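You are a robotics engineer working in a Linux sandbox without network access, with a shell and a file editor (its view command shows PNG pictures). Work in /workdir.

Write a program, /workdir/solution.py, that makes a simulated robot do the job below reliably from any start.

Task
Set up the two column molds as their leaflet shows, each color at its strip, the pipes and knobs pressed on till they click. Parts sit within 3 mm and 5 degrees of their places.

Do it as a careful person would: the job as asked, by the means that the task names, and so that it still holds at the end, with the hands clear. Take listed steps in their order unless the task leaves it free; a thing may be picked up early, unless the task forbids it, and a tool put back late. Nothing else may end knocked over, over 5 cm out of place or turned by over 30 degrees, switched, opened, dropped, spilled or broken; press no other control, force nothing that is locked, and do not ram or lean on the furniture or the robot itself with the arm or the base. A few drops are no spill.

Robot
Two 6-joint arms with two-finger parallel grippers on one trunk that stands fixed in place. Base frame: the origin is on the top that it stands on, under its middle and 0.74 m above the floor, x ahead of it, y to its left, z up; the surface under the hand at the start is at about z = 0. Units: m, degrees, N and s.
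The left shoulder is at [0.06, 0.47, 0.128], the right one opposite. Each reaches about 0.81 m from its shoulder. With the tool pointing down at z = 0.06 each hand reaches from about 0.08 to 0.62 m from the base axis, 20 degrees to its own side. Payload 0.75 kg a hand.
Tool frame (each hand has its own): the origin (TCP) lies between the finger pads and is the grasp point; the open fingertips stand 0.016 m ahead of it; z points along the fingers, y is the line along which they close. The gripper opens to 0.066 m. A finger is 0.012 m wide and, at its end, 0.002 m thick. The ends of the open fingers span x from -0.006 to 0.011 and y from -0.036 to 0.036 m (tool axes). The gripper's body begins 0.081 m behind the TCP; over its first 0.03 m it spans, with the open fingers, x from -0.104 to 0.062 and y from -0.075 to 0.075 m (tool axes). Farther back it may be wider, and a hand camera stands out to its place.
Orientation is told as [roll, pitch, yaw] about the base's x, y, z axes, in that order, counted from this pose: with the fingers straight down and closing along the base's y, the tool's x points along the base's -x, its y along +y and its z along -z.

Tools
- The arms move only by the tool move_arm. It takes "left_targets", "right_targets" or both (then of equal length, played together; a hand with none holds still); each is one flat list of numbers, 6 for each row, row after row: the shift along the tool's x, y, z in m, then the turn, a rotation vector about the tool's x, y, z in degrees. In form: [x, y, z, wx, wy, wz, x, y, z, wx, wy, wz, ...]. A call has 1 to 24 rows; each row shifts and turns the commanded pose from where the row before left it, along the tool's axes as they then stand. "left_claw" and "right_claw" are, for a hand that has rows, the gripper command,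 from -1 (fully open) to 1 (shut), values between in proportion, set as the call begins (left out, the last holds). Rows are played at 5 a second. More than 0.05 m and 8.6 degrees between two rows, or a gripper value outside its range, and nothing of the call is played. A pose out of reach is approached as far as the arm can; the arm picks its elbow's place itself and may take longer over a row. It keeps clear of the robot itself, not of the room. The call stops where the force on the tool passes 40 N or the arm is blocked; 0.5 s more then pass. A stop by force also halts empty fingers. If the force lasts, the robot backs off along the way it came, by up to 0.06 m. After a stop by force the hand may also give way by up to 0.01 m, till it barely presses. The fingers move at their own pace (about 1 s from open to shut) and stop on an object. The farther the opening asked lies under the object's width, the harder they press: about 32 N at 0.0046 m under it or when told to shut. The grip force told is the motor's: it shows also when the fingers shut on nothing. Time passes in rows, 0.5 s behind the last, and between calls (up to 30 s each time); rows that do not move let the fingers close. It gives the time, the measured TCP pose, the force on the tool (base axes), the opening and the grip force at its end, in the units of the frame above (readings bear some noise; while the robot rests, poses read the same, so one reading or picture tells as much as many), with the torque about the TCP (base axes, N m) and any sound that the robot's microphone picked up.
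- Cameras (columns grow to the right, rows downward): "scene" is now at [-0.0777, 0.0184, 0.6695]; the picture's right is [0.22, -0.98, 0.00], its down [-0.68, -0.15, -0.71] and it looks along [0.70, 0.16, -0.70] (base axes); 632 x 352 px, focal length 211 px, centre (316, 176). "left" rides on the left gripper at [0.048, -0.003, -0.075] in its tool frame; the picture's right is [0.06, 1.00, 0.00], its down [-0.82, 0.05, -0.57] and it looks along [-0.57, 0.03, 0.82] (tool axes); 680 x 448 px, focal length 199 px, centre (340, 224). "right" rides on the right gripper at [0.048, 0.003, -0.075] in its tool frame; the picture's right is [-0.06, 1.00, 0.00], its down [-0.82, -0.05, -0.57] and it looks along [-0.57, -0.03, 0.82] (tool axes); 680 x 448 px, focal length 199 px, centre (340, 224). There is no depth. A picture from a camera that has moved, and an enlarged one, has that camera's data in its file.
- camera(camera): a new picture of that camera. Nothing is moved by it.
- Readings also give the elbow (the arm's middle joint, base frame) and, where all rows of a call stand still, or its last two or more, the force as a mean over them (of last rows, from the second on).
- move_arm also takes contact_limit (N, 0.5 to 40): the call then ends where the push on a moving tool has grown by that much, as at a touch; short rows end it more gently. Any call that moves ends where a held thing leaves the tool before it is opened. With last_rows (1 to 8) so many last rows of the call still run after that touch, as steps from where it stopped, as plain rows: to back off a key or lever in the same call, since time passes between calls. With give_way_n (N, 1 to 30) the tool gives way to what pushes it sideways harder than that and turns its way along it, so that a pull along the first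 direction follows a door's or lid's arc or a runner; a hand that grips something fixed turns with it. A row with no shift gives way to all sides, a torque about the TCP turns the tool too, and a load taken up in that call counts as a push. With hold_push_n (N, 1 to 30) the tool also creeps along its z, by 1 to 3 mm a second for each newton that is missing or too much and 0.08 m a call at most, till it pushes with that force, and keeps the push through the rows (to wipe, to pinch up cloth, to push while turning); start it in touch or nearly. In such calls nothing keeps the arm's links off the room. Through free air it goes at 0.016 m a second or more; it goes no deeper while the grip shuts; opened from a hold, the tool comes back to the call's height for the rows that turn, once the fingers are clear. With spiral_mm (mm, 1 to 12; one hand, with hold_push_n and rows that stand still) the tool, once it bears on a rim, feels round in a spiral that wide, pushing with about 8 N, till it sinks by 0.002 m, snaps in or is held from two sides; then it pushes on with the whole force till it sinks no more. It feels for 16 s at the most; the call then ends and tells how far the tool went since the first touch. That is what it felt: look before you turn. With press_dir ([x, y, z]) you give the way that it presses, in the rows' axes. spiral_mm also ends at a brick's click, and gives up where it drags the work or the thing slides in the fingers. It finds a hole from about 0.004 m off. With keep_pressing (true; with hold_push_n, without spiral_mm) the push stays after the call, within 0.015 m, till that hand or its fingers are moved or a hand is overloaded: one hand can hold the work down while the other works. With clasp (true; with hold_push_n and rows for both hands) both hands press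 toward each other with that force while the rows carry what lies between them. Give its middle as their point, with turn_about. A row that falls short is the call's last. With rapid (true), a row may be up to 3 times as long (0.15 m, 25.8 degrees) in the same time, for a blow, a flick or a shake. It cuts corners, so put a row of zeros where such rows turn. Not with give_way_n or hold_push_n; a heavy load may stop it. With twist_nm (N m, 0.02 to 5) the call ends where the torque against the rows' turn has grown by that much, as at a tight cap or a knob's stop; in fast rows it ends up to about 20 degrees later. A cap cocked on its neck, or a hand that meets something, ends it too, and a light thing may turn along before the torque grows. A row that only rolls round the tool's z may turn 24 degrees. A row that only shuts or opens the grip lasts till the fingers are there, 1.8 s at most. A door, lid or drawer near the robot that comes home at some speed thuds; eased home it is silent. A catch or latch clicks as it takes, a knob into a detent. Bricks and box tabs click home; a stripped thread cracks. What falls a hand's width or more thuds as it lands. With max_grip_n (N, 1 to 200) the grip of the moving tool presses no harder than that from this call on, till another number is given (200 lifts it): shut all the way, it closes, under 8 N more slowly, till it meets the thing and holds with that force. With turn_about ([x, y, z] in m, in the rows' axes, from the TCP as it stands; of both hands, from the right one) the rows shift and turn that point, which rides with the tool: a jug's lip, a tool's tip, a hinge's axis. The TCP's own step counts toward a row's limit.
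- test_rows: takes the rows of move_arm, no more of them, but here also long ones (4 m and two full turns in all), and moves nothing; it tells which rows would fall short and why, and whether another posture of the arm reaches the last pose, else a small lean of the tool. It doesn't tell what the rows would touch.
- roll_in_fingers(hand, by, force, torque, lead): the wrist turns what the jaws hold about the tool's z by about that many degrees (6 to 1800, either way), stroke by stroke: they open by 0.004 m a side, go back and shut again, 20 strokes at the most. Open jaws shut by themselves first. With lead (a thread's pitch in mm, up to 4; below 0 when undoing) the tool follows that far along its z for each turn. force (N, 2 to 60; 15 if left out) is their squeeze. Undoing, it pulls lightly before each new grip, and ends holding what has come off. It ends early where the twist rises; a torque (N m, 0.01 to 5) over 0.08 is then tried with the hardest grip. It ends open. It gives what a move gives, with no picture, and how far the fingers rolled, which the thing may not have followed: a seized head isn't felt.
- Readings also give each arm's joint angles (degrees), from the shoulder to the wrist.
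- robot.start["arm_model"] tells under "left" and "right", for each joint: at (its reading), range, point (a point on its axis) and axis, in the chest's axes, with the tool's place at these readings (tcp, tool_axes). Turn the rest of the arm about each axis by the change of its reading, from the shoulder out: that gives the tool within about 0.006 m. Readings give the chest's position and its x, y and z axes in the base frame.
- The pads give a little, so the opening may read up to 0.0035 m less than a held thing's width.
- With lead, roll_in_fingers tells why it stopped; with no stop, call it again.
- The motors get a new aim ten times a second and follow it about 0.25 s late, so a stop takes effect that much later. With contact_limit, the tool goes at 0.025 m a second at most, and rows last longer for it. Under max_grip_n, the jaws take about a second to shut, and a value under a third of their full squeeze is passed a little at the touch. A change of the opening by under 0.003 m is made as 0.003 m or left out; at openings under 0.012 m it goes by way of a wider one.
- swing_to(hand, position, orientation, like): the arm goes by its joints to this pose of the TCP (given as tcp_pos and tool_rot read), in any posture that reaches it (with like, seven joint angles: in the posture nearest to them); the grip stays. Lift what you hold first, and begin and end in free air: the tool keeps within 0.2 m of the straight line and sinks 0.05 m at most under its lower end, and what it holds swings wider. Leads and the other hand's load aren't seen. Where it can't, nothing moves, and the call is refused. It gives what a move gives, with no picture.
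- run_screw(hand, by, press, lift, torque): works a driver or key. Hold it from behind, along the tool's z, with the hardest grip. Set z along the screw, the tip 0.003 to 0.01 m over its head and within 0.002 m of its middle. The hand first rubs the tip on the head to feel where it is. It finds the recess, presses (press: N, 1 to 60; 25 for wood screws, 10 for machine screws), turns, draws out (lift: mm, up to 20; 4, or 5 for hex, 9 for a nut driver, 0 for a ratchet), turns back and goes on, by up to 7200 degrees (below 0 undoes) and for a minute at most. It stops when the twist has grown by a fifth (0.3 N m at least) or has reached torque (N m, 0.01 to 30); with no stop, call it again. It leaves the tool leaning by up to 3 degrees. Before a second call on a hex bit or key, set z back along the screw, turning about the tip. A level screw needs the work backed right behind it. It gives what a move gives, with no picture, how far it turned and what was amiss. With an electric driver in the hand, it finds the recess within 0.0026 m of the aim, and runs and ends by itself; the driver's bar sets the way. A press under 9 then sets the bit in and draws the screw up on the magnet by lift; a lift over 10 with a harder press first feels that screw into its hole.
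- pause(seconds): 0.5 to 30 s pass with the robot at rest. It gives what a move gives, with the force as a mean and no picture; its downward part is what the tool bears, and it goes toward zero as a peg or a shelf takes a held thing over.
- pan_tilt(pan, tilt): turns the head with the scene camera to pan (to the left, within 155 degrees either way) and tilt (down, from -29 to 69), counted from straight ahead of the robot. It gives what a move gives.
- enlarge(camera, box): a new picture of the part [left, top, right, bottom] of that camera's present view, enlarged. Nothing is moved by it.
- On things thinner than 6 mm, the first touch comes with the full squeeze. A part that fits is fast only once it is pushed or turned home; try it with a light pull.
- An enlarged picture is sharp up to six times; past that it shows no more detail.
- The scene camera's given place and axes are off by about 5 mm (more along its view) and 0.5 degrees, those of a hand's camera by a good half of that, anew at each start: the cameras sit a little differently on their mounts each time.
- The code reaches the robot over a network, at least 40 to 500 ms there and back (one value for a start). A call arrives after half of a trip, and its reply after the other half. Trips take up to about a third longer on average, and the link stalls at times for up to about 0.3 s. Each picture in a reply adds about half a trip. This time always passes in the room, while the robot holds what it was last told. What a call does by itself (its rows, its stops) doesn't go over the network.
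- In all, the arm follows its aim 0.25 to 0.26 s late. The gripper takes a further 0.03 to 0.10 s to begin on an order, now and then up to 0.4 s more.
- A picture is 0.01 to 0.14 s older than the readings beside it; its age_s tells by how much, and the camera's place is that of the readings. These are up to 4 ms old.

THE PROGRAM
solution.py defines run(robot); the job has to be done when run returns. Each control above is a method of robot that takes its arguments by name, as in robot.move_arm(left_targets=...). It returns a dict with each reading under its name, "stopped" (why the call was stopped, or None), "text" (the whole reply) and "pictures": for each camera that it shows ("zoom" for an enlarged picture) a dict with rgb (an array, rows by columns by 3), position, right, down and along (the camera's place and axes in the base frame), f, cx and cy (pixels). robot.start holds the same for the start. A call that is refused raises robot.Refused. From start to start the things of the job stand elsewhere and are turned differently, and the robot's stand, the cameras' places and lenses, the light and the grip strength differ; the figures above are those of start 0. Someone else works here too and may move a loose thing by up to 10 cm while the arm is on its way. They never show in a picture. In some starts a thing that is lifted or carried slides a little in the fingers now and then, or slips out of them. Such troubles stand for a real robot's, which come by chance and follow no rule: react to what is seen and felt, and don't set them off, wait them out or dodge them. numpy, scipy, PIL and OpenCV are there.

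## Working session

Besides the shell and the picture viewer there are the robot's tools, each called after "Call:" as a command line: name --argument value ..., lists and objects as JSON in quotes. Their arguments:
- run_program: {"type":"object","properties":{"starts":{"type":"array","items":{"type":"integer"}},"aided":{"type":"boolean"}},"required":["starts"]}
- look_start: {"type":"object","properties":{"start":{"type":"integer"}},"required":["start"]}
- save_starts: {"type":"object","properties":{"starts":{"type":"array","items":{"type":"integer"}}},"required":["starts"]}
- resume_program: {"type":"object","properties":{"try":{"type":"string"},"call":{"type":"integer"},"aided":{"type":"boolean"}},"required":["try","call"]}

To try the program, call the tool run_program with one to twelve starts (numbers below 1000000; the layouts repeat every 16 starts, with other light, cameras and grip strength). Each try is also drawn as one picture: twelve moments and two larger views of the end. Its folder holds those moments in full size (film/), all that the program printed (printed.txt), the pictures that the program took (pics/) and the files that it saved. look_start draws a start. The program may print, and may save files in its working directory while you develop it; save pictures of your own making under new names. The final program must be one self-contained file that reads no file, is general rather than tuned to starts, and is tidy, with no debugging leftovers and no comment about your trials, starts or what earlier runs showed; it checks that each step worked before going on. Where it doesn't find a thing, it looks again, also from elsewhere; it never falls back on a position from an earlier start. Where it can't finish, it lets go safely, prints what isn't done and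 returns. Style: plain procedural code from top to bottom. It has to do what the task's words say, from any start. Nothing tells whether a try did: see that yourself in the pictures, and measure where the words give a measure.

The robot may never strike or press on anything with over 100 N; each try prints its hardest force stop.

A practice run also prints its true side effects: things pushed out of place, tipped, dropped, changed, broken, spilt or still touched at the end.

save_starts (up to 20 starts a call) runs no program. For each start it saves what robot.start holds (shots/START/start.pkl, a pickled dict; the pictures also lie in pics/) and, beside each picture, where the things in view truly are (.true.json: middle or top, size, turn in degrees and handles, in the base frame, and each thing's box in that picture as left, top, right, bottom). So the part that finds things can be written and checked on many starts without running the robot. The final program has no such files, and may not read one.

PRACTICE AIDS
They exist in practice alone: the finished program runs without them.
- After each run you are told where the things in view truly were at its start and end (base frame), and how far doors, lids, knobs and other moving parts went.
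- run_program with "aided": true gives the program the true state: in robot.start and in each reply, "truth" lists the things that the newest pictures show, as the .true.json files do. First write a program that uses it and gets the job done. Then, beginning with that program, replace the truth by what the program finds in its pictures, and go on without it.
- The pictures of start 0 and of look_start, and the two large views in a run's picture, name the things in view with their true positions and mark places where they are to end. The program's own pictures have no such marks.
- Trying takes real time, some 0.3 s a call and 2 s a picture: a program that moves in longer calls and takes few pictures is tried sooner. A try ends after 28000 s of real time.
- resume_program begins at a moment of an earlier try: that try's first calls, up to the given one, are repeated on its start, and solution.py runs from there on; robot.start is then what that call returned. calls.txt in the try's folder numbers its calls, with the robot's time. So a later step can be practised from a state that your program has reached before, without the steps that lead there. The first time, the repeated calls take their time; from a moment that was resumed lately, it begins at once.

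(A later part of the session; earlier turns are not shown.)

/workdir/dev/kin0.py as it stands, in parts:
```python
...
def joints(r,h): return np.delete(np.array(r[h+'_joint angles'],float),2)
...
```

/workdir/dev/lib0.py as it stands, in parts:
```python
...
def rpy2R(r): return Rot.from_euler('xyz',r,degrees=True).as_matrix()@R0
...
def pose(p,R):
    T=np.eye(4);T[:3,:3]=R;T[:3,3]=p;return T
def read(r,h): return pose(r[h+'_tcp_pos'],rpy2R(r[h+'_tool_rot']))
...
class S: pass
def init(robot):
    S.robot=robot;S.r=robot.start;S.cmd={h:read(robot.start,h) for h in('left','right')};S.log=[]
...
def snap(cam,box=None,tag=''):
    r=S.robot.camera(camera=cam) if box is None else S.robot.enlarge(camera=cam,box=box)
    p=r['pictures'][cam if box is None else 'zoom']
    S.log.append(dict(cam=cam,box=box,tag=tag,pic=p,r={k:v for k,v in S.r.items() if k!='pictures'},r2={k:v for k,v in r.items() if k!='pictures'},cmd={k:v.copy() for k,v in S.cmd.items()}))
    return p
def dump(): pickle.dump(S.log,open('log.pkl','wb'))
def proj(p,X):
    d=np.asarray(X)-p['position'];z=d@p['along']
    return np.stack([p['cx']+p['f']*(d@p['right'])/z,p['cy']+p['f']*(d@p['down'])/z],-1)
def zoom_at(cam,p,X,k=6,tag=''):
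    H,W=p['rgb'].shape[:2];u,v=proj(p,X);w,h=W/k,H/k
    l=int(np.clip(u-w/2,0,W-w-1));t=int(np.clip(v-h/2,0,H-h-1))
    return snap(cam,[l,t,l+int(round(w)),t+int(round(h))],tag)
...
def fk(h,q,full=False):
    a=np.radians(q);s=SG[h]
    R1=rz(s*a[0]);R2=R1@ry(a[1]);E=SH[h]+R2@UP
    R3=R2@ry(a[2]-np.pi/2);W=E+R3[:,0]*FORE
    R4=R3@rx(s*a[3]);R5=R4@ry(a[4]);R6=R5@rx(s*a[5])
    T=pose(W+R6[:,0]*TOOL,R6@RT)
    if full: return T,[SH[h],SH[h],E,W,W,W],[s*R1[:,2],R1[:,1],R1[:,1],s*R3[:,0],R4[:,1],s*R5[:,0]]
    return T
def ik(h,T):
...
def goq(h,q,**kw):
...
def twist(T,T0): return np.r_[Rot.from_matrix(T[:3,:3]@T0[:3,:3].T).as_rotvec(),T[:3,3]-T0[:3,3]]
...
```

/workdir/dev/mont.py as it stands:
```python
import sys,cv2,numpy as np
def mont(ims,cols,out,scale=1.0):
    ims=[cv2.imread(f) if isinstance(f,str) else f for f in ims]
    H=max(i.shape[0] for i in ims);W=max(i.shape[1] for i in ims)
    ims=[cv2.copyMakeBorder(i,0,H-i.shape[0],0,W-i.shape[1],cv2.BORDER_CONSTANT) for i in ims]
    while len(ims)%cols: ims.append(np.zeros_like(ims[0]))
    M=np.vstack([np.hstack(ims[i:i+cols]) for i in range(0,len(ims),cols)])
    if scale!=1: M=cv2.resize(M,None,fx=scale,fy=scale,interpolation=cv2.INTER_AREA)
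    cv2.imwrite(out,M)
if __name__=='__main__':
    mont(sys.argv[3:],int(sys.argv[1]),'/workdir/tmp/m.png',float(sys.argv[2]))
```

View /workdir/tmp/m.png

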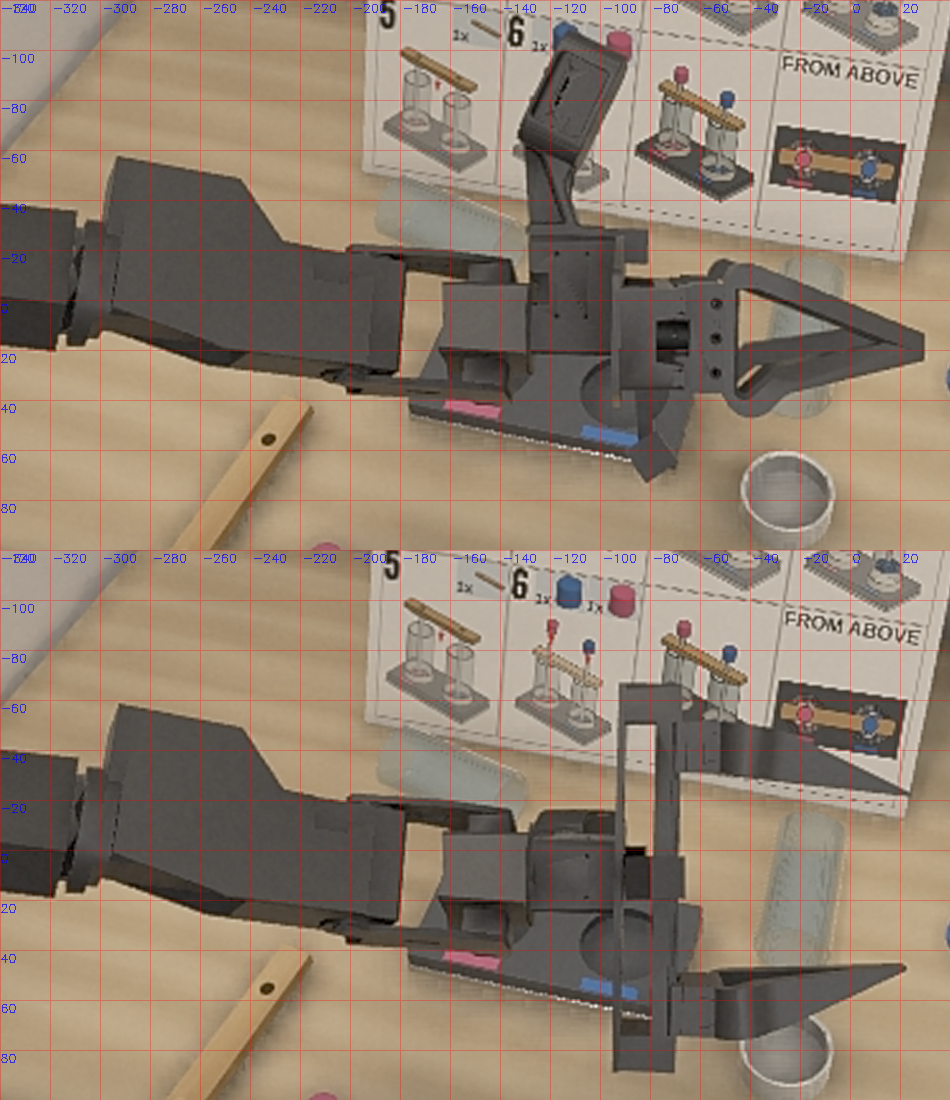

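View /workdir/tmp/m2.png

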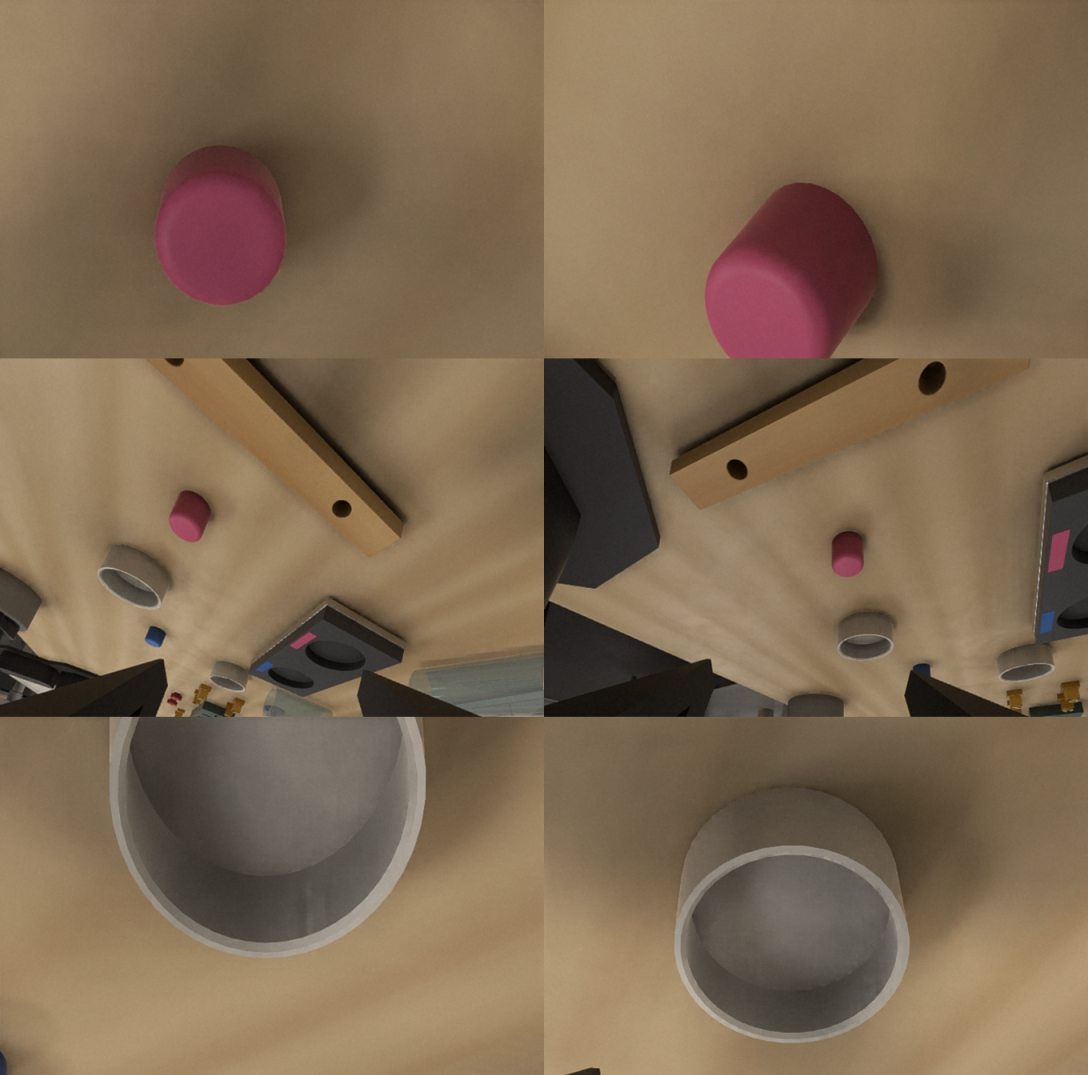

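```bash
cd /workdir
cat dev/lib0.py > solution.py; cat >> solution.py <<'E'
def claw(h,c):
    S.r=S.robot.move_arm(**{h+'_targets':[0.]*6*8,h+'_claw':c})
D=[]
def rec(h,tag): D.append((tag,h,ik(h,S.cmd[h]),{k:v for k,v in S.r.items() if k not in('pictures',)}))
def run(robot):
    init(robot);rng=np.random.default_rng(0)
    for h in('left','right'):
        q=ik(h,S.cmd[h]);q[1]-=12;goq(h,q)
    goq('right',np.array([10,-20,90,0,90,0.]))
    h='left'
    q=ik(h,pose([0.33,0.15,0.25],rpy2R([0,-15,-50])));goq(h,q);rec(h,'free')
    for sg in(1,1,1,1,1,1,-1,-1,-1,-1,-1,-1,-1,-1,1,1,1,1,1,1,1,1):
        q=q+0.15*sg;goq(h,q);rec(h,'step')
    for i in range(3):
        S.r=robot.pause(seconds=1);rec(h,'pause')
    for i in range(14):
        q=ik(h,pose([0.33,0.15,0.25],rpy2R([0,-15,-50])))+rng.choice([-1,1],6)*rng.uniform(0.5,3,6)*[1,.6,.6,1,1,1];goq(h,q);rec(h,'rand')
        S.r=robot.pause(seconds=0.5);rec(h,'pause')
    claw(h,1)
    for rpy in([0,-35,0],[30,0,-50]):
        R=rpy2R(rpy);P=np.array([0.1,0.06,0.0])+[0.06,0,0]-R[:,2]*0.016
        P=np.array([0.33,0.32,0.0])-R[:,2]*0.016
        goq(h,ik(h,pose(P+[0,0,0.2],R)));goq(h,ik(h,pose(P+[0,0,0.03],R)))
        for z in np.arange(0.01,-0.045,-0.004):
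            goq(h,ik(h,pose(P+[0,0,z],R)));rec(h,'press')
            if S.r['left_ft_force'][2]>25 or S.r['stopped']: break
        for dx,dy in((0.008,0),(0,0.008),(-0.008,0),(0,-0.008)):
            goq(h,ik(h,pose(P+[dx,dy,z+0.004],R)));rec(h,'press')
        goq(h,ik(h,pose(P+[0,0,0.03],R)));goq(h,ik(h,pose(P+[0,0,0.2],R)))
    pickle.dump(D,open('log.pkl','wb'))
E
```

```text
(no output)
```

Call:
run_program --starts '[8]'

```text
start 8: the program ran to its end; ended at 91 s after 86 calls; force stops 4, the hardest at 48 N; side effects: none; picture: runs/006_start8/film.png
truly, at the start (base frame, m): pipe end cup middle [0.176, 0.191, 0.012], turned 40.0 degrees; pink flower screen middle [0.363, 0.452, 0.071], turned -8.0 degrees; pipe end cup middle [0.315, 0.039, 0.012], turned 76.0 degrees; blue star screen middle [0.441, -0.07, 0.071], turned 156.0 degrees; wooden guide bar middle [0.234, 0.375, 0.008], turned -8.0 degrees; clear mold pipe middle [0.472, 0.312, 0.025], turned 75.0 degrees; pink pull knob middle [0.209, 0.298, 0.01], turned 170.0 degrees; clear mold pipe middle [0.434, 0.05, 0.025], turned -178.0 degrees; blue pull knob middle [0.202, 0.064, 0.01], turned -165.0 degrees; embosser bed middle [0.365, -0.29, 0.022], turned -90.0 degrees; red clamp nut middle [0.27, -0.33, 0.007], turned 0.0 degrees; clamp frame middle [0.47, -0.29, 0.005], turned -90.0 degrees; embosser leaflet middle [0.629, -0.29, 0.133], turned -90.0 degrees; red clamp nut middle [0.27, -0.25, 0.007], turned 0.0 degrees; letter o block middle [0.375, -0.155, 0.014], turned -87.0 degrees; letter p block middle [0.305, -0.155, 0.014], turned -85.0 degrees
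truly, at the end (base frame, m): pipe end cup middle [0.176, 0.191, 0.012], turned 40.0 degrees; pink flower screen middle [0.363, 0.452, 0.071], turned -8.0 degrees; pipe end cup middle [0.315, 0.039, 0.012], turned 76.0 degrees; blue star screen middle [0.441, -0.07, 0.071], turned 156.0 degrees; wooden guide bar middle [0.234, 0.375, 0.008], turned -8.0 degrees; clear mold pipe middle [0.472, 0.312, 0.025], turned 75.0 degrees; pink pull knob middle [0.209, 0.298, 0.01], turned 170.0 degrees; clear mold pipe middle [0.434, 0.05, 0.025], turned -178.0 degrees; blue pull knob middle [0.202, 0.064, 0.01], turned -165.0 degrees; column mold stand middle [0.365, 0.2, 0.011], turned -90.0 degrees; column mold leaflet middle [0.629, 0.2, 0.133], turned -90.0 degrees; embosser bed middle [0.365, -0.29, 0.022], turned -90.0 degrees; red clamp nut middle [0.27, -0.33, 0.007], turned 0.0 degrees; clamp frame middle [0.47, -0.29, 0.005], turned -90.0 degrees; red clamp nut middle [0.27, -0.25, 0.007], turned 0.0 degrees; embosser leaflet middle [0.629, -0.29, 0.133], turned -90.0 degrees
STOP stopped in row 1 (left hand): the force on the tool passed its limit at 48 N (the readings are from after the stop); the commanded pose is now the measured one
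STOP stopped in row 1 (left hand): the force on the tool passed its limit at 41 N (the readings are from after the stop); the commanded pose is now the measured one
STOP stopped in row 1 (left hand): the force on the tool passed its limit at 40 N (the readings are from after the stop); the commanded pose is now the measured one
STOP stopped in row 1 (left hand): the force on the tool passed its limit at 40 N (the readings are from after the stop); the commanded pose is now the measured one
```

```bash
cd /workdir/dev; cat > t4.py <<'E'
from lib0 import *
import glob
np.set_printoptions(suppress=True,linewidth=200)
D=pickle.load(open(sorted(glob.glob('../runs/*'))[-1]+'/log.pkl','rb'))
E=[];TA=[];prev=None
for tag,h,qc,r in D:
    q=ik(h,read(r,h));T,P,A=fk(h,q,True);F=np.array(r[h+'_ft_force']);M=np.array(r[h+'_wrist_torque'])
    tau=np.array([a@(M+np.cross(T[:3,3]-p,F)) for p,a in zip(P,A)])
    if tag in('step','free') or (tag in('rand','pause') and len(E)<40) : print(tag,(qc-q).round(2),'' if prev is None else (q-prev).round(2))
    if tag=='press': print(tag,(qc-q).round(2),F,r['left_tcp_pos'][2],tau.round(1))
    E.append(np.radians(qc-q));TA.append(tau);prev=q
E=np.array(E);TA=np.array(TA);print((E*TA).sum(0)/(E*E).sum(0))
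E
python3 t4.py
```

```text
free [-0.05  0.25 -0.57  0.27 -0.38 -0.3 ] 
step [-0.06  0.17 -0.31  0.33 -0.11 -0.19] [ 0.16  0.24 -0.12  0.09 -0.12  0.04]
step [ 0.07  0.06 -0.06  0.43 -0.1  -0.24] [ 0.02  0.26 -0.1   0.05  0.14  0.21]
step [-0.02  0.07  0.07  0.47  0.11 -0.01] [ 0.24  0.14  0.03  0.12 -0.06 -0.08]
step [ 0.1  -0.03  0.05  0.38 -0.12 -0.13] [0.02 0.25 0.16 0.24 0.39 0.27]
step [ 0.02  0.02  0.07  0.58  0.16 -0.22] [ 0.23  0.1   0.13 -0.05 -0.13  0.23]
step [ 0.08 -0.15  0.24  0.46 -0.18 -0.21] [ 0.1   0.32 -0.02  0.27  0.49  0.15]
step [-0.12 -0.29  0.06  0.38 -0.31 -0.22] [ 0.04 -0.01  0.03 -0.07 -0.02 -0.14]
step [-0.26 -0.47 -0.02  0.21 -0.4  -0.26] [-0.01  0.03 -0.06  0.02 -0.07 -0.11]
step [-0.38 -0.58 -0.08  0.33 -0.49 -0.34] [-0.03 -0.04 -0.1  -0.28 -0.06 -0.08]
step [-0.33 -0.77 -0.08  0.22 -0.34 -0.2 ] [-0.2   0.04 -0.15 -0.04 -0.29 -0.28]
step [-0.38 -0.85 -0.31  0.23 -0.28 -0.18] [-0.11 -0.07  0.08 -0.16 -0.21 -0.17]
step [-0.29 -1.   -0.03  0.1  -0.47 -0.01] [-0.24 -0.01 -0.43 -0.02  0.03 -0.33]
step [-0.28 -1.08 -0.12  0.14 -0.35 -0.14] [-0.16 -0.07 -0.06 -0.19 -0.27 -0.02]
step [-0.25 -1.17 -0.22 -0.   -0.21  0.08] [-0.18 -0.06 -0.05 -0.   -0.29 -0.37]
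step [-0.1  -1.06  0.03  0.2  -0.22  0.02] [ 0.01  0.04 -0.1  -0.05  0.17  0.21]
step [ 0.05 -0.84  0.09  0.32 -0.15 -0.11] [-0.01 -0.07  0.09  0.03  0.08  0.28]
step [ 0.11 -0.72  0.29  0.42 -0.32 -0.13] [ 0.09  0.03 -0.05  0.06  0.32  0.17]
step [ 0.17 -0.51  0.34  0.26 -0.12  0.08] [ 0.09 -0.06  0.11  0.31 -0.05 -0.07]
step [ 0.07 -0.3   0.41  0.49 -0.05 -0.12] [ 0.25 -0.06  0.08 -0.08  0.08  0.36]
step [ 0.07 -0.24  0.29  0.6  -0.04 -0.21] [0.15 0.09 0.27 0.05 0.14 0.23]
step [ 0.1  -0.06  0.39  0.62  0.02  0.05] [ 0.11 -0.04  0.05  0.12  0.09 -0.11]
step [ 0.02  0.    0.42  0.56 -0.02 -0.19] [0.23 0.09 0.11 0.21 0.19 0.38]
pause [-0.   -0.04  0.41  0.56 -0.06 -0.21] [ 0.02  0.04  0.01 -0.    0.05  0.02]
pause [-0.   -0.01  0.3   0.56  0.02 -0.21] [ 0.   -0.03  0.11 -0.   -0.08  0.  ]
pause [-0.03 -0.05  0.29  0.57 -0.03 -0.23] [ 0.02  0.04  0.01 -0.    0.05  0.02]
rand [-0.33 -0.01  0.54  0.12 -0.48 -0.29] [-0.06  0.58  0.51 -2.47 -2.77 -2.7 ]
pause [-0.31 -0.02  0.46  0.23 -0.39 -0.31] [-0.01  0.02  0.08 -0.1  -0.1   0.01]
rand [-0.28 -1.17 -0.45  0.92  0.14 -0.3 ] [ 2.07 -0.03 -2.15  2.26  4.46  0.  ]
pause [-0.19 -1.14 -0.35  0.83  0.   -0.31] [-0.08 -0.03 -0.1   0.1   0.13  0.  ]
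rand [-0.33 -1.47  0.02  0.32 -0.74 -0.55] [-3.32 -1.33 -0.25 -2.47 -3.37 -0.9 ]
pause [-0.3  -1.04 -0.06  0.33  0.11 -0.48] [-0.03 -0.43  0.08 -0.   -0.86 -0.07]
rand [-0.06  0.    0.47  0.72 -0.05  0.11] [2.79 1.15 0.23 3.94 3.43 3.68]
pause [-0.09 -0.02  0.42  0.73 -0.07  0.07] [ 0.04  0.03  0.05 -0.01  0.02  0.04]
rand [ 0.01 -1.32  0.56  0.14 -0.5   0.05] [-3.72 -0.75  1.15  0.27 -2.73  0.22]
pause [ 0.02 -1.27  0.47  0.14 -0.37  0.07] [-0.01 -0.05  0.08  0.   -0.13 -0.01]
rand [ 0.    0.12 -0.58  0.29  0.1  -0.35] [ 0.7   1.32 -1.21 -3.23  3.56 -0.42]
pause [ 0.    0.07 -0.46  0.27 -0.06 -0.24] [ 0.    0.05 -0.12  0.02  0.16 -0.1 ]
rand [ 0.01 -1.2   0.37  0.11 -0.41 -0.12] [ 3.19 -0.92  1.02 -0.26 -1.34 -1.49]
pause [ 0.04 -1.17  0.37  0.08 -0.44  0.01] [-0.03 -0.03 -0.    0.03  0.03 -0.13]
press [-0.09  0.36  0.67 -0.66 -0.51  0.78] [ 0.2 -0.9  2.6] 0.0277 [ 0.1 -0.8 -0.9 -0.1  0.1  0.1]
press [-0.09  0.21  0.61 -0.43 -0.57  0.41] [ 0.2 -1.1  2.2] 0.0229 [ 0.2 -0.7 -0.9 -0.1  0.   0. ]
press [-0.09  0.43  0.55 -0.77 -0.56  0.87] [ 1.  -0.8  2.8] 0.0195 [-0.  -0.9 -1.2 -0.2  0.2  0. ]
press [-0.23  0.82  0.45 -0.83 -0.77  0.85] [-9.6  3.3 16.8] 0.0172 [ 0.5 -3.7 -0.2  0.1  0.8  0. ]
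press [-0.35  1.78  0.2  -1.15 -0.98  1.27] [-20.6  10.7  30.7] 0.017 [ 0.3 -6.2  1.9  0.4  1.9 -0. ]
press [0. 0. 0. 0. 0. 0.] [-0.5  0.   1.8] 0.0176 [ 0.  -0.5 -0.3  0.   0.1  0.1]
press [-0.68  0.52  0.88 -0.33 -0.04  0.32] [ 1.8 -2.6  8. ] 0.0173 [ 0.4 -2.7 -3.3 -0.6  0.1 -0. ]
press [ 1.12  0.46  0.75  0.67 -0.03  0.1 ] [5.9 1.2 5.3] 0.0171 [-1.1 -2.  -2.8 -0.7  0.9 -0. ]
press [0. 0. 0. 0. 0. 0.] [ 0.4 -0.3  0.4] 0.0174 [-0.  -0.1 -0.3 -0.  -0.   0. ]
press [-0.05  0.45  0.4  -0.65 -0.48  0.98] [ 0.6 -0.3  2. ] 0.0272 [-0.1 -0.6 -0.6 -0.2  0.1  0. ]
press [-0.06  0.4   0.41 -0.47 -0.42  0.79] [ 0.  -1.3  2.1] 0.0231 [ 0.3 -0.6 -0.7 -0.1 -0.   0. ]
press [ 0.01  0.19  0.45 -0.54 -0.29  0.86] [-0.4 -0.8  1.9] 0.018 [ 0.2 -0.5 -0.4 -0.   0.1 -0. ]
press [-0.01  0.17  0.46 -0.55 -0.28  0.85] [0.1 0.1 1.8] 0.0139 [-0.1 -0.4 -0.3 -0.1  0.2  0. ]
press [-0.28  0.71  0.42 -0.5  -0.77  0.73] [-6.2  1.4 14.4] 0.013 [ 0.5 -3.4 -0.6 -0.   1.4  0. ]
press [-0.5   1.36  0.4  -0.52 -1.33  0.77] [-11.    3.2  23.9] 0.0127 [ 0.6 -5.5 -0.4  0.1  2.6  0.1]
press [0. 0. 0. 0. 0. 0.] [-0.7  1.3  3.2] 0.013 [-0.2 -0.8 -0.1 -0.1  0.3  0. ]
press [0. 0. 0. 0. 0. 0.] [-0.2  1.3  2.8] 0.013 [-0.3 -0.8 -0.2 -0.1  0.3  0.1]
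press [-1.67  1.2   0.59  0.2  -0.82 -0.2 ] [-9.5 -2.1 25. ] 0.0128 [ 1.8 -6.3 -2.6 -0.3  1.6 -0. ]
press [0.46 1.29 0.31 1.39 0.11 0.35] [ 3.7 -0.4 15.2] 0.0127 [-0.4 -4.7 -4.  -1.5  0.6 -0.1]
press [ 0.21  1.81 -0.65  0.3  -1.15  0.65] [-16.   12.   28.5] 0.0124 [-0.4 -6.3  2.2 -0.   4.1 -0.1]
[ -42.28999094  -81.2692672  -127.46142634   -7.83940755  -59.43539311    0.32517876]
```

```bash
cd /workdir/dev; cat >> kin0.py <<'E'
def jac(h,q):
    T,P,A=fk(h,q,True)
    return np.array([np.r_[a,np.cross(a,T[:3,3]-p)] for p,a in zip(P,A)]).T
def joints2(r,h):
    q=joints(r,h);T,P,A=fk(h,q,True);J=jac(h,q);d=twist(read(r,h),T)
    Je=np.zeros((3,6))
    for j in(0,1): Je[:,j]=np.cross(A[j],P[2]-P[j])
    M=np.vstack([np.eye(6)/0.0006,J[:3]/0.0006,J[3:]/0.0001,Je/0.0001])
    y=np.r_[np.zeros(6),d[:3]/0.0006,d[3:]/0.0001,(np.array(r[h+'_elbow'])-P[2])/0.0001]
    return q+np.degrees(np.linalg.lstsq(M,y,rcond=None)[0])
E
cat base0.py kin0.py fit0.py > lib0.py; sed -i 's/q=ik(h,read(r,h))/q=joints2(r,h)/' t4.py; python3 t4.py | cut -c1-130 | awk 'NR<=26 || NR>=40'
```

```text
free [-0.07  0.2  -0.48  0.31 -0.48 -0.3 ] 
step [-0.06  0.14 -0.27  0.32 -0.16 -0.16] [ 0.14  0.2  -0.07  0.14 -0.17  0.  ]
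step [ 0.06  0.03 -0.04  0.45 -0.11 -0.22] [ 0.04  0.26 -0.08  0.02  0.11  0.21]
step [-0.03  0.1   0.05  0.48  0.1  -0.03] [ 0.24  0.08  0.06  0.11 -0.06 -0.04]
step [ 0.09 -0.08  0.15  0.41 -0.21 -0.12] [0.03 0.33 0.05 0.22 0.46 0.24]
step [ 0.04  0.04  0.06  0.58  0.16 -0.17] [ 0.21  0.03  0.23 -0.02 -0.22  0.2 ]
step [ 0.07 -0.12  0.2   0.46 -0.13 -0.2 ] [0.11 0.31 0.01 0.27 0.44 0.18]
step [-0.09 -0.29  0.07  0.33 -0.33 -0.16] [ 0.01  0.02 -0.02 -0.02  0.05 -0.19]
step [-0.24 -0.44 -0.06  0.17 -0.38 -0.21] [-0.    0.   -0.02  0.01 -0.11 -0.1 ]
step [-0.38 -0.59 -0.07  0.32 -0.48 -0.33] [-0.01 -0.01 -0.14 -0.31 -0.04 -0.03]
step [-0.35 -0.74 -0.14  0.24 -0.29 -0.2 ] [-0.18 -0.   -0.08 -0.07 -0.34 -0.28]
step [-0.36 -0.87 -0.29  0.21 -0.29 -0.15] [-0.13 -0.02 -0.   -0.11 -0.15 -0.2 ]
step [-0.28 -1.03  0.01  0.11 -0.51  0.01] [-0.23  0.01 -0.45 -0.06  0.06 -0.3 ]
step [-0.26 -1.15 -0.04  0.11 -0.4  -0.12] [-0.17 -0.03 -0.1  -0.15 -0.26 -0.02]
step [-0.27 -1.16 -0.21  0.03 -0.25  0.09] [-0.14 -0.14  0.02 -0.07 -0.3  -0.36]
step [-0.12 -1.   -0.04  0.22 -0.16 -0.02] [ 0.01 -0.01 -0.01 -0.04  0.05  0.25]
step [ 0.03 -0.84  0.11  0.34 -0.18 -0.11] [-0.01 -0.01 -0.    0.02  0.18  0.24]
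step [ 0.1  -0.68  0.26  0.42 -0.32 -0.14] [ 0.08 -0.01 -0.    0.07  0.28  0.18]
step [ 0.19 -0.51  0.32  0.23 -0.11  0.17] [ 0.06 -0.03  0.09  0.34 -0.06 -0.15]
step [ 0.13 -0.35  0.48  0.4  -0.13  0.01] [ 0.21 -0.01 -0.   -0.02  0.17  0.3 ]
step [ 0.09 -0.21  0.24  0.55 -0.   -0.13] [ 0.19  0.01  0.39 -0.01  0.02  0.29]
step [ 0.09 -0.05  0.38  0.66  0.03 -0.  ] [ 0.15 -0.01  0.01  0.05  0.11  0.02]
step [ 0.04 -0.03  0.45  0.53 -0.03 -0.12] [0.2  0.12 0.08 0.28 0.21 0.27]
pause [ 0.03 -0.04  0.41  0.53 -0.04 -0.13] [0.01 0.02 0.04 0.01 0.02 0.01]
pause [ 0.03 -0.04  0.33  0.53 -0.01 -0.13] [ 0.   -0.01  0.08  0.   -0.03  0.  ]
pause [ 0.01 -0.07  0.32  0.52 -0.08 -0.13] [0.01 0.03 0.01 0.01 0.07 0.01]
pause [ 0.04 -1.13  0.35  0.1  -0.45 -0.  ] [-0.   -0.1   0.07 -0.04 -0.02 -0.05]
press [-0.07  0.35  0.7  -0.8  -0.48  0.95] [ 0.2 -0.9  2.6] 0.0277 [ 0.1 -0.8 -0.9 -0.1  0.1  0.1]
press [-0.06  0.16  0.66 -0.54 -0.55  0.54] [ 0.2 -1.1  2.2] 0.0229 [ 0.2 -0.7 -0.9 -0.1  0.   0. ]
press [-0.08  0.37  0.59 -0.82 -0.56  0.9 ] [ 1.  -0.8  2.8] 0.0195 [-0.  -0.9 -1.2 -0.2  0.2  0. ]
press [-0.18  0.76  0.48 -0.82 -0.73  0.89] [-9.6  3.3 16.8] 0.0172 [ 0.5 -3.7 -0.2  0.1  0.8  0. ]
press [-0.3   1.72  0.22 -1.06 -0.93  1.24] [-20.6  10.7  30.7] 0.017 [ 0.3 -6.2  1.9  0.4  1.9 -0. ]
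press [ 0.08  0.06  0.   -0.14  0.09  0.2 ] [-0.5  0.   1.8] 0.0176 [ 0.  -0.5 -0.3  0.   0.1  0.1]
press [-0.63  0.56  0.92 -0.58  0.01  0.67] [ 1.8 -2.6  8. ] 0.0173 [ 0.4 -2.7 -3.3 -0.6  0.1 -0. ]
press [1.2  0.46 0.81 0.43 0.05 0.42] [5.9 1.2 5.3] 0.0171 [-1.1 -2.  -2.8 -0.7  0.9 -0. ]
press [ 0.07  0.04  0.01 -0.1   0.07  0.15] [ 0.4 -0.3  0.4] 0.0174 [-0.  -0.1 -0.3 -0.  -0.   0. ]
press [-0.04  0.43  0.41 -0.63 -0.48  1.  ] [ 0.6 -0.3  2. ] 0.0272 [-0.1 -0.6 -0.6 -0.2  0.1  0. ]
press [-0.01  0.46  0.41 -0.57 -0.4   0.95] [ 0.  -1.3  2.1] 0.0231 [ 0.3 -0.6 -0.7 -0.1 -0.   0. ]
press [-0.03  0.24  0.42 -0.5  -0.3   0.82] [-0.4 -0.8  1.9] 0.018 [ 0.2 -0.5 -0.4 -0.   0.1 -0. ]
press [-0.    0.14  0.5  -0.59 -0.33  0.9 ] [0.1 0.1 1.8] 0.0139 [-0.1 -0.4 -0.3 -0.1  0.2  0. ]
press [-0.24  0.73  0.43 -0.54 -0.76  0.81] [-6.2  1.4 14.4] 0.013 [ 0.5 -3.4 -0.6 -0.   1.4  0. ]
press [-0.45  1.31  0.46 -0.59 -1.33  0.88] [-11.    3.2  23.9] 0.0127 [ 0.6 -5.5 -0.4  0.1  2.6  0.1]
press [ 0.03 -0.04  0.03 -0.01 -0.01  0.05] [-0.7  1.3  3.2] 0.013 [-0.2 -0.8 -0.1 -0.1  0.3  0. ]
press [ 0.02 -0.07  0.04  0.   -0.    0.01] [-0.2  1.3  2.8] 0.013 [-0.3 -0.8 -0.2 -0.1  0.3  0.1]
press [-1.62  1.27  0.56  0.18 -0.77 -0.11] [-9.5 -2.1 25. ] 0.0128 [ 1.8 -6.3 -2.6 -0.3  1.6 -0. ]
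press [0.47 1.25 0.36 1.34 0.08 0.41] [ 3.7 -0.4 15.2] 0.0127 [-0.4 -4.7 -4.  -1.5  0.6 -0.1]
press [ 0.24  1.78 -0.61  0.23 -1.15  0.74] [-16.   12.   28.5] 0.0124 [-0.4 -6.3  2.2 -0.   4.1 -0.1]
[ -42.23825764  -81.40401708 -126.78442885   -6.40465594  -58.71387107    0.36501358]
```

```bash
cd /workdir
cat dev/lib0.py > solution.py; cat >> solution.py <<'E'
def run(robot):
    init(robot)
    for h in('right','left'):
        q=ik(h,S.cmd[h]);q[1]-=12;goq(h,q)
        goq(h,np.array([0,-15,85,0,90,0.]))
    r=robot.pan_tilt(pan=12,tilt=58)
    p=snap('scene',None,'all');truth=S.log[-1]['r2']['truth']
    uv=proj(p,[[x,y,0] for x in(0.05,0.62) for y in(-0.26,0.52)])
    l,t=np.maximum(uv.min(0),0);rr,b=np.minimum(uv.max(0),[632,352])
    snap('scene',[int(l),int(t),int(rr),int(b)],'over')
    for t in truth:
        if any(w in t['name'] for w in ['pipe','screen','knob','bar','stand']): zoom_at('scene',p,t['centre'],6,t['name'])
    snap('left',None,'park');snap('right',None,'park')
    dump()
E
```

```text
(no output)
```

Call:
run_program --starts '[1,3,4,9,13,14]' --aided true

```text
start 1: the program ran to its end; ended at 11 s after 18 calls; force stops 0; side effects: none; picture: runs/007_start1/film.png
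truly, at the start (base frame, m): pipe end cup middle [0.479, 0.298, 0.012], turned -164.0 degrees; pink flower screen middle [0.375, 0.285, 0.071], turned 75.0 degrees; pipe end cup middle [0.144, -0.029, 0.012], turned 69.0 degrees; blue star screen middle [0.245, -0.068, 0.071], turned -174.0 degrees; wooden guide bar middle [0.413, 0.232, 0.008], turned 179.0 degrees; clear mold pipe middle [0.476, 0.158, 0.025], turned 135.0 degrees; pink pull knob middle [0.264, 0.114, 0.01], turned 93.0 degrees; clear mold pipe middle [0.366, -0.117, 0.025], turned -59.0 degrees; blue pull knob middle [0.269, 0.173, 0.01], turned 60.0 degrees; embosser bed middle [0.365, -0.39, 0.022], turned -90.0 degrees; clamp frame middle [0.47, -0.39, 0.005], turned -90.0 degrees; red clamp nut middle [0.27, -0.43, 0.007], turned 0.0 degrees; red clamp nut middle [0.27, -0.35, 0.007], turned 0.0 degrees; embosser leaflet middle [0.629, -0.39, 0.133], turned -90.0 degrees; letter o block middle [0.375, -0.255, 0.014], turned -87.0 degrees; letter p block middle [0.305, -0.255, 0.014], turned -85.0 degrees
truly, at the end (base frame, m): pipe end cup middle [0.479, 0.298, 0.012], turned -164.0 degrees; pink flower screen middle [0.375, 0.285, 0.071], turned 75.0 degrees; pipe end cup middle [0.144, -0.029, 0.012], turned 69.0 degrees; blue star screen middle [0.245, -0.068, 0.071], turned -174.0 degrees; wooden guide bar middle [0.413, 0.232, 0.008], turned 179.0 degrees; clear mold pipe middle [0.476, 0.158, 0.025], turned 135.0 degrees; pink pull knob middle [0.264, 0.114, 0.01], turned 93.0 degrees; clear mold pipe middle [0.366, -0.117, 0.025], turned -59.0 degrees; blue pull knob middle [0.269, 0.173, 0.01], turned 60.0 degrees; embosser bed middle [0.365, -0.39, 0.022], turned -90.0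 degrees; red clamp nut middle [0.27, -0.43, 0.007], turned 0.0 degrees; clamp frame middle [0.47, -0.39, 0.005], turned -90.0 degrees; embosser leaflet middle [0.629, -0.39, 0.133], turned -90.0 degrees; red clamp nut middle [0.27, -0.35, 0.007], turned 0.0 degrees; letter o block middle [0.375, -0.255, 0.014], turned -87.0 degrees; letter p block middle [0.305, -0.255, 0.014], turned -85.0 degrees

start 3: the program ran to its end; ended at 15 s after 18 calls; force stops 0; side effects: none; picture: runs/007_start3/film.png
truly, at the start (base frame, m): pipe end cup middle [0.263, 0.26, 0.012], turned 31.0 degrees; pink flower screen middle [0.157, 0.079, 0.071], turned 159.0 degrees; pipe end cup middle [0.316, -0.134, 0.012], turned -166.0 degrees; blue star screen middle [0.472, 0.059, 0.071], turned -143.0 degrees; wooden guide bar middle [0.336, 0.376, 0.008], turned 23.0 degrees; clear mold pipe middle [0.476, 0.278, 0.05], turned -89.0 degrees; pink pull knob middle [0.27, 0.165, 0.01], turned -66.0 degrees; clear mold pipe middle [0.427, -0.105, 0.025], turned 128.0 degrees; blue pull knob middle [0.193, -0.03, 0.01], turned -110.0 degrees; column mold stand middle [0.365, 0.1, 0.011], turned -90.0 degrees; letter n block middle [0.305, -0.2, 0.014], turned -94.0 degrees; heart block middle [0.375, -0.2, 0.014], turned -93.0 degrees; letter p block middle [0.305, -0.255, 0.014], turned -85.0 degrees; letter o block middle [0.375, -0.255, 0.014], turned -87.0 degrees; column mold leaflet middle [0.62, 0.085, 0.133], turned -91.0 degrees; red clamp nut middle [0.27, -0.35, 0.007], turned 0.0 degrees
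truly, at the end (base frame, m): pipe end cup middle [0.263, 0.26, 0.012], turned 31.0 degrees; pink flower screen middle [0.157, 0.079, 0.071], turned 159.0 degrees; pipe end cup middle [0.316, -0.134, 0.012], turned -166.0 degrees; blue star screen middle [0.472, 0.059, 0.071], turned -143.0 degrees; wooden guide bar middle [0.336, 0.376, 0.008], turned 23.0 degrees; clear mold pipe middle [0.476, 0.278, 0.05], turned -89.0 degrees; pink pull knob middle [0.27, 0.165, 0.01], turned -66.0 degrees; clear mold pipe middle [0.427, -0.105, 0.025], turned 128.0 degrees; blue pull knob middle [0.193, -0.03, 0.01], turned -110.0 degrees; embosser bed middle [0.365, -0.39, 0.022], turned -90.0 degrees; clamp frame middle [0.47, -0.39, 0.005], turned -90.0 degrees; red clamp nut middle [0.27, -0.43, 0.007], turned 0.0 degrees; embosser leaflet middle [0.629, -0.39, 0.133], turned -90.0 degrees; red clamp nut middle [0.27, -0.35, 0.007], turned 0.0 degrees; letter o block middle [0.375, -0.255, 0.014], turned -87.0 degrees; letter p block middle [0.305, -0.255, 0.014], turned -85.0 degrees

start 4: the program ran to its end; ended at 10 s after 18 calls; force stops 0; side effects: none; picture: runs/007_start4/film.png
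truly, at the start (base frame, m): pipe end cup middle [0.484, 0.176, 0.012], turned 180.0 degrees; pink flower screen middle [0.332, 0.253, 0.071], turned -62.0 degrees; pipe end cup middle [0.268, -0.061, 0.012], turned 151.0 degrees; blue star screen middle [0.375, -0.042, 0.071], turned 117.0 degrees; wooden guide bar middle [0.47, 0.052, 0.008], turned -105.0 degrees; clear mold pipe middle [0.467, 0.288, 0.025], turned 155.0 degrees; pink pull knob middle [0.276, 0.108, 0.01], turned 78.0 degrees; clear mold pipe middle [0.466, -0.182, 0.025], turned -98.0 degrees; blue pull knob middle [0.194, 0.119, 0.01], turned -136.0 degrees; heart block middle [0.375, -0.2, 0.014], turned -93.0 degrees; letter n block middle [0.305, -0.2, 0.014], turned -94.0 degrees; column mold stand middle [0.365, 0.1, 0.011], turned -90.0 degrees; letter o block middle [0.375, -0.255, 0.014], turned -87.0 degrees; letter p block middle [0.305, -0.255, 0.014], turned -85.0 degrees; column mold leaflet middle [0.629, 0.1, 0.133], turned -90.0 degrees; red clamp nut middle [0.27, -0.35, 0.007], turned 0.0 degrees
truly, at the end (base frame, m): pipe end cup middle [0.484, 0.176, 0.012], turned 180.0 degrees; pink flower screen middle [0.332, 0.253, 0.071], turned -62.0 degrees; pipe end cup middle [0.268, -0.061, 0.012], turned 151.0 degrees; blue star screen middle [0.375, -0.042, 0.071], turned 117.0 degrees; wooden guide bar middle [0.47, 0.052, 0.008], turned -105.0 degrees; clear mold pipe middle [0.467, 0.288, 0.025], turned 155.0 degrees; pink pull knob middle [0.276, 0.108, 0.01], turned 78.0 degrees; clear mold pipe middle [0.466, -0.182, 0.025], turned -98.0 degrees; blue pull knob middle [0.194, 0.119, 0.01], turned -136.0 degrees; embosser bed middle [0.365, -0.39, 0.022], turned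 -90.0 degrees; clamp frame middle [0.47, -0.39, 0.005], turned -90.0 degrees; embosser leaflet middle [0.629, -0.39, 0.133], turned -90.0 degrees; red clamp nut middle [0.27, -0.43, 0.007], turned 0.0 degrees; red clamp nut middle [0.27, -0.35, 0.007], turned 0.0 degrees; letter o block middle [0.375, -0.255, 0.014], turned -87.0 degrees; letter p block middle [0.305, -0.255, 0.014], turned -85.0 degrees

start 9: the program crashed; ended at 0 s after 0 calls; force stops 0; side effects: none; picture: runs/007_start9/film.png
truly, at the start (base frame, m): pipe end cup middle [0.233, 0.265, 0.012], turned 163.0 degrees; pink flower screen middle [0.202, 0.082, 0.071], turned 5.0 degrees; pipe end cup middle [0.209, -0.029, 0.012], turned 48.0 degrees; blue star screen middle [0.271, -0.124, 0.071], turned -146.0 degrees; wooden guide bar middle [0.417, 0.105, 0.008], turned -70.0 degrees; clear mold pipe middle [0.384, 0.266, 0.025], turned 17.0 degrees; pink pull knob middle [0.235, 0.173, 0.01], turned 92.0 degrees; clear mold pipe middle [0.397, -0.06, 0.025], turned 31.0 degrees; blue pull knob middle [0.115, -0.031, 0.01], turned 178.0 degrees; column mold stand middle [0.315, 0.1, 0.011], turned -90.0 degrees; heart block middle [0.325, -0.2, 0.014], turned -93.0 degrees; letter n block middle [0.255, -0.2, 0.014], turned -94.0 degrees; letter o block middle [0.325, -0.255, 0.014], turned -87.0 degrees; column mold leaflet middle [0.579, 0.1, 0.133], turned -90.0 degrees; letter p block middle [0.255, -0.255, 0.014], turned -85.0 degrees; red clamp nut middle [0.22, -0.35, 0.007], turned 0.0 degrees
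truly, at the end (base frame, m): pipe end cup middle [0.233, 0.265, 0.012], turned 163.0 degrees; pink flower screen middle [0.202, 0.082, 0.071], turned 5.0 degrees; pipe end cup middle [0.209, -0.029, 0.012], turned 48.0 degrees; blue star screen middle [0.271, -0.124, 0.071], turned -146.0 degrees; wooden guide bar middle [0.417, 0.105, 0.008], turned -70.0 degrees; clear mold pipe middle [0.384, 0.266, 0.025], turned 17.0 degrees; pink pull knob middle [0.235, 0.173, 0.01], turned 92.0 degrees; clear mold pipe middle [0.397, -0.06, 0.025], turned 31.0 degrees; blue pull knob middle [0.115, -0.031, 0.01], turned 178.0 degrees; column mold stand middle [0.315, 0.1, 0.011], turned -90.0 degrees; heart block middle [0.325, -0.2, 0.014], turned -93.0 degrees; letter n block middle [0.255, -0.2, 0.014], turned -94.0 degrees; letter o block middle [0.325, -0.255, 0.014], turned -87.0 degrees; column mold leaflet middle [0.579, 0.1, 0.133], turned -90.0 degrees; letter p block middle [0.255, -0.255, 0.014], turned -85.0 degrees; red clamp nut middle [0.22, -0.35, 0.007], turned 0.0 degrees
Traceback (most recent call last):
  File "solution.py", line 241, in run
    q=ik(h,S.cmd[h]);q[1]-=12;goq(h,q)
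                     ~^^^
TypeError: 'NoneType' object is not subscriptable

start 13: the program ran to its end; ended at 8 s after 18 calls; force stops 0; side effects: none; picture: runs/007_start13/film.png
truly, at the start (base frame, m): pipe end cup middle [0.257, 0.162, 0.012], turned -64.0 degrees; pink flower screen middle [0.379, 0.251, 0.071], turned -53.0 degrees; pipe end cup middle [0.165, 0.017, 0.012], turned -118.0 degrees; blue star screen middle [0.476, 0.187, 0.071], turned -145.0 degrees; wooden guide bar middle [0.325, 0.375, 0.008], turned 170.0 degrees; clear mold pipe middle [0.456, 0.338, 0.025], turned 90.0 degrees; pink pull knob middle [0.148, 0.172, 0.01], turned -39.0 degrees; clear mold pipe middle [0.411, -0.04, 0.025], turned 9.0 degrees; blue pull knob middle [0.28, -0.042, 0.01], turned 88.0 degrees; embosser bed middle [0.365, -0.39, 0.022], turned -90.0 degrees; clamp frame middle [0.47, -0.39, 0.005], turned -90.0 degrees; red clamp nut middle [0.27, -0.43, 0.007], turned 0.0 degrees; red clamp nut middle [0.27, -0.35, 0.007], turned 0.0 degrees; embosser leaflet middle [0.629, -0.39, 0.133], turned -90.0 degrees; letter o block middle [0.375, -0.255, 0.014], turned -87.0 degrees; letter p block middle [0.305, -0.255, 0.014], turned -85.0 degrees
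truly, at the end (base frame, m): pipe end cup middle [0.257, 0.162, 0.012], turned -64.0 degrees; pink flower screen middle [0.379, 0.251, 0.071], turned -53.0 degrees; pipe end cup middle [0.165, 0.017, 0.012], turned -118.0 degrees; blue star screen middle [0.476, 0.187, 0.071], turned -145.0 degrees; wooden guide bar middle [0.325, 0.375, 0.008], turned 170.0 degrees; clear mold pipe middle [0.456, 0.338, 0.025], turned 90.0 degrees; pink pull knob middle [0.148, 0.172, 0.01], turned -39.0 degrees; clear mold pipe middle [0.411, -0.04, 0.025], turned 9.0 degrees; blue pull knob middle [0.28, -0.042, 0.01], turned 88.0 degrees; embosser bed middle [0.365, -0.39, 0.022], turned -90.0 degrees; clamp frame middle [0.47, -0.39, 0.005], turned -90.0 degrees; red clamp nut middle [0.27, -0.43, 0.007], turned 0.0 degrees; embosser leaflet middle [0.629, -0.39, 0.133], turned -90.0 degrees; red clamp nut middle [0.27, -0.35, 0.007], turned 0.0 degrees; letter o block middle [0.375, -0.255, 0.014], turned -87.0 degrees; letter p block middle [0.305, -0.255, 0.014], turned -85.0 degrees

start 14: the program ran to its end; ended at 12 s after 18 calls; force stops 0; side effects: none; picture: runs/007_start14/film.png
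truly, at the start (base frame, m): pipe end cup middle [0.117, 0.227, 0.012], turned 127.0 degrees; pink flower screen middle [0.273, 0.132, 0.071], turned -112.0 degrees; pipe end cup middle [0.46, -0.132, 0.012], turned -115.0 degrees; blue star screen middle [0.263, 0.012, 0.071], turned 125.0 degrees; wooden guide bar middle [0.446, 0.003, 0.008], turned 99.0 degrees; clear mold pipe middle [0.45, 0.301, 0.025], turned -59.0 degrees; pink pull knob middle [0.154, 0.096, 0.01], turned 51.0 degrees; clear mold pipe middle [0.367, -0.032, 0.025], turned -91.0 degrees; blue pull knob middle [0.215, 0.229, 0.01], turned -8.0 degrees; letter n block middle [0.305, -0.15, 0.014], turned -94.0 degrees; heart block middle [0.375, -0.15, 0.014], turned -93.0 degrees; column mold stand middle [0.365, 0.15, 0.011], turned -90.0 degrees; letter p block middle [0.305, -0.205, 0.014], turned -85.0 degrees; letter o block middle [0.375, -0.205, 0.014], turned -87.0 degrees; red clamp nut middle [0.27, -0.3, 0.007], turned 0.0 degrees; embosser bed middle [0.365, -0.34, 0.022], turned -90.0 degrees
truly, at the end (base frame, m): pipe end cup middle [0.117, 0.227, 0.012], turned 127.0 degrees; pink flower screen middle [0.273, 0.132, 0.071], turned -112.0 degrees; pipe end cup middle [0.46, -0.132, 0.012], turned -115.0 degrees; blue star screen middle [0.263, 0.012, 0.071], turned 125.0 degrees; wooden guide bar middle [0.446, 0.003, 0.008], turned 99.0 degrees; clear mold pipe middle [0.45, 0.301, 0.025], turned -59.0 degrees; pink pull knob middle [0.154, 0.096, 0.01], turned 51.0 degrees; clear mold pipe middle [0.367, -0.032, 0.025], turned -91.0 degrees; blue pull knob middle [0.215, 0.229, 0.01], turned -8.0 degrees; embosser bed middle [0.365, -0.34, 0.022], turned -90.0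 degrees; red clamp nut middle [0.27, -0.38, 0.007], turned 0.0 degrees; embosser leaflet middle [0.629, -0.34, 0.133], turned -90.0 degrees; clamp frame middle [0.47, -0.34, 0.005], turned -90.0 degrees; red clamp nut middle [0.27, -0.3, 0.007], turned 0.0 degrees; letter o block middle [0.375, -0.205, 0.014], turned -87.0 degrees; letter p block middle [0.305, -0.205, 0.014], turned -85.0 degrees
```

```bash
cd /workdir/dev; cat > t5.py <<'E'
from lib0 import *
from mont import mont
import glob
np.set_printoptions(suppress=True,linewidth=200,precision=2)
ims=[]
for s in(1,3,4,13,14):
    L=pickle.load(open(f'../runs/007_start{s}/log.pkl','rb'));p=L[1]['pic'];truth=L[0]['r2']['truth']
    g=np.log(cv2.GaussianBlur(p['rgb'].astype(np.float32),(0,0),0.8)+6);F=np.dstack([g.mean(2),(g[...,0]+g[...,1])/2-g[...,2],g[...,0]-g[...,1]])
    x,y=np.meshgrid(np.linspace(.12,.45,30),np.linspace(-.2,.3,30));uv=proj(p,np.c_[x.ravel(),y.ravel(),0*x.ravel()]).astype(int)
    W=F[uv[:,1],uv[:,0]];w=np.median(W,0);print(s,round(p['f']),'wood',w,np.percentile(W-w,[20,80],axis=0).ravel())
    for e in L[2:-2]:
        t=[t for t in truth if t['name']==e['tag']];z=e['pic'];c=min(t,key=lambda t:np.linalg.norm(proj(z,t['centre'])-[316,176]))['centre']
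    D=F-w
    if s in(1,3,14):
        ims+=[p['rgb'][:,:,::-1],np.clip(128+np.dstack([-D[...,1]*250,-D[...,2]*350,D[...,0]*100]),0,255).astype(np.uint8)]
mont(ims,2,'../tmp/m.png')
E
python3 t5.py
```

```text
1 436 wood [4.77 0.26 0.08] [-0.26 -0.07 -0.02  0.07  0.02  0.01]
3 436 wood [5.28 0.4  0.21] [-0.15 -0.05 -0.06  0.06  0.03  0.03]
4 437 wood [4.85 0.38 0.15] [-0.25 -0.03 -0.01  0.06  0.02  0.01]
13 433 wood [5.04 0.23 0.08] [-0.19 -0.02 -0.01  0.06  0.02  0.01]
14 436 wood [4.86 0.28 0.12] [-0.17 -0.03 -0.01  0.1   0.02  0.01]
```

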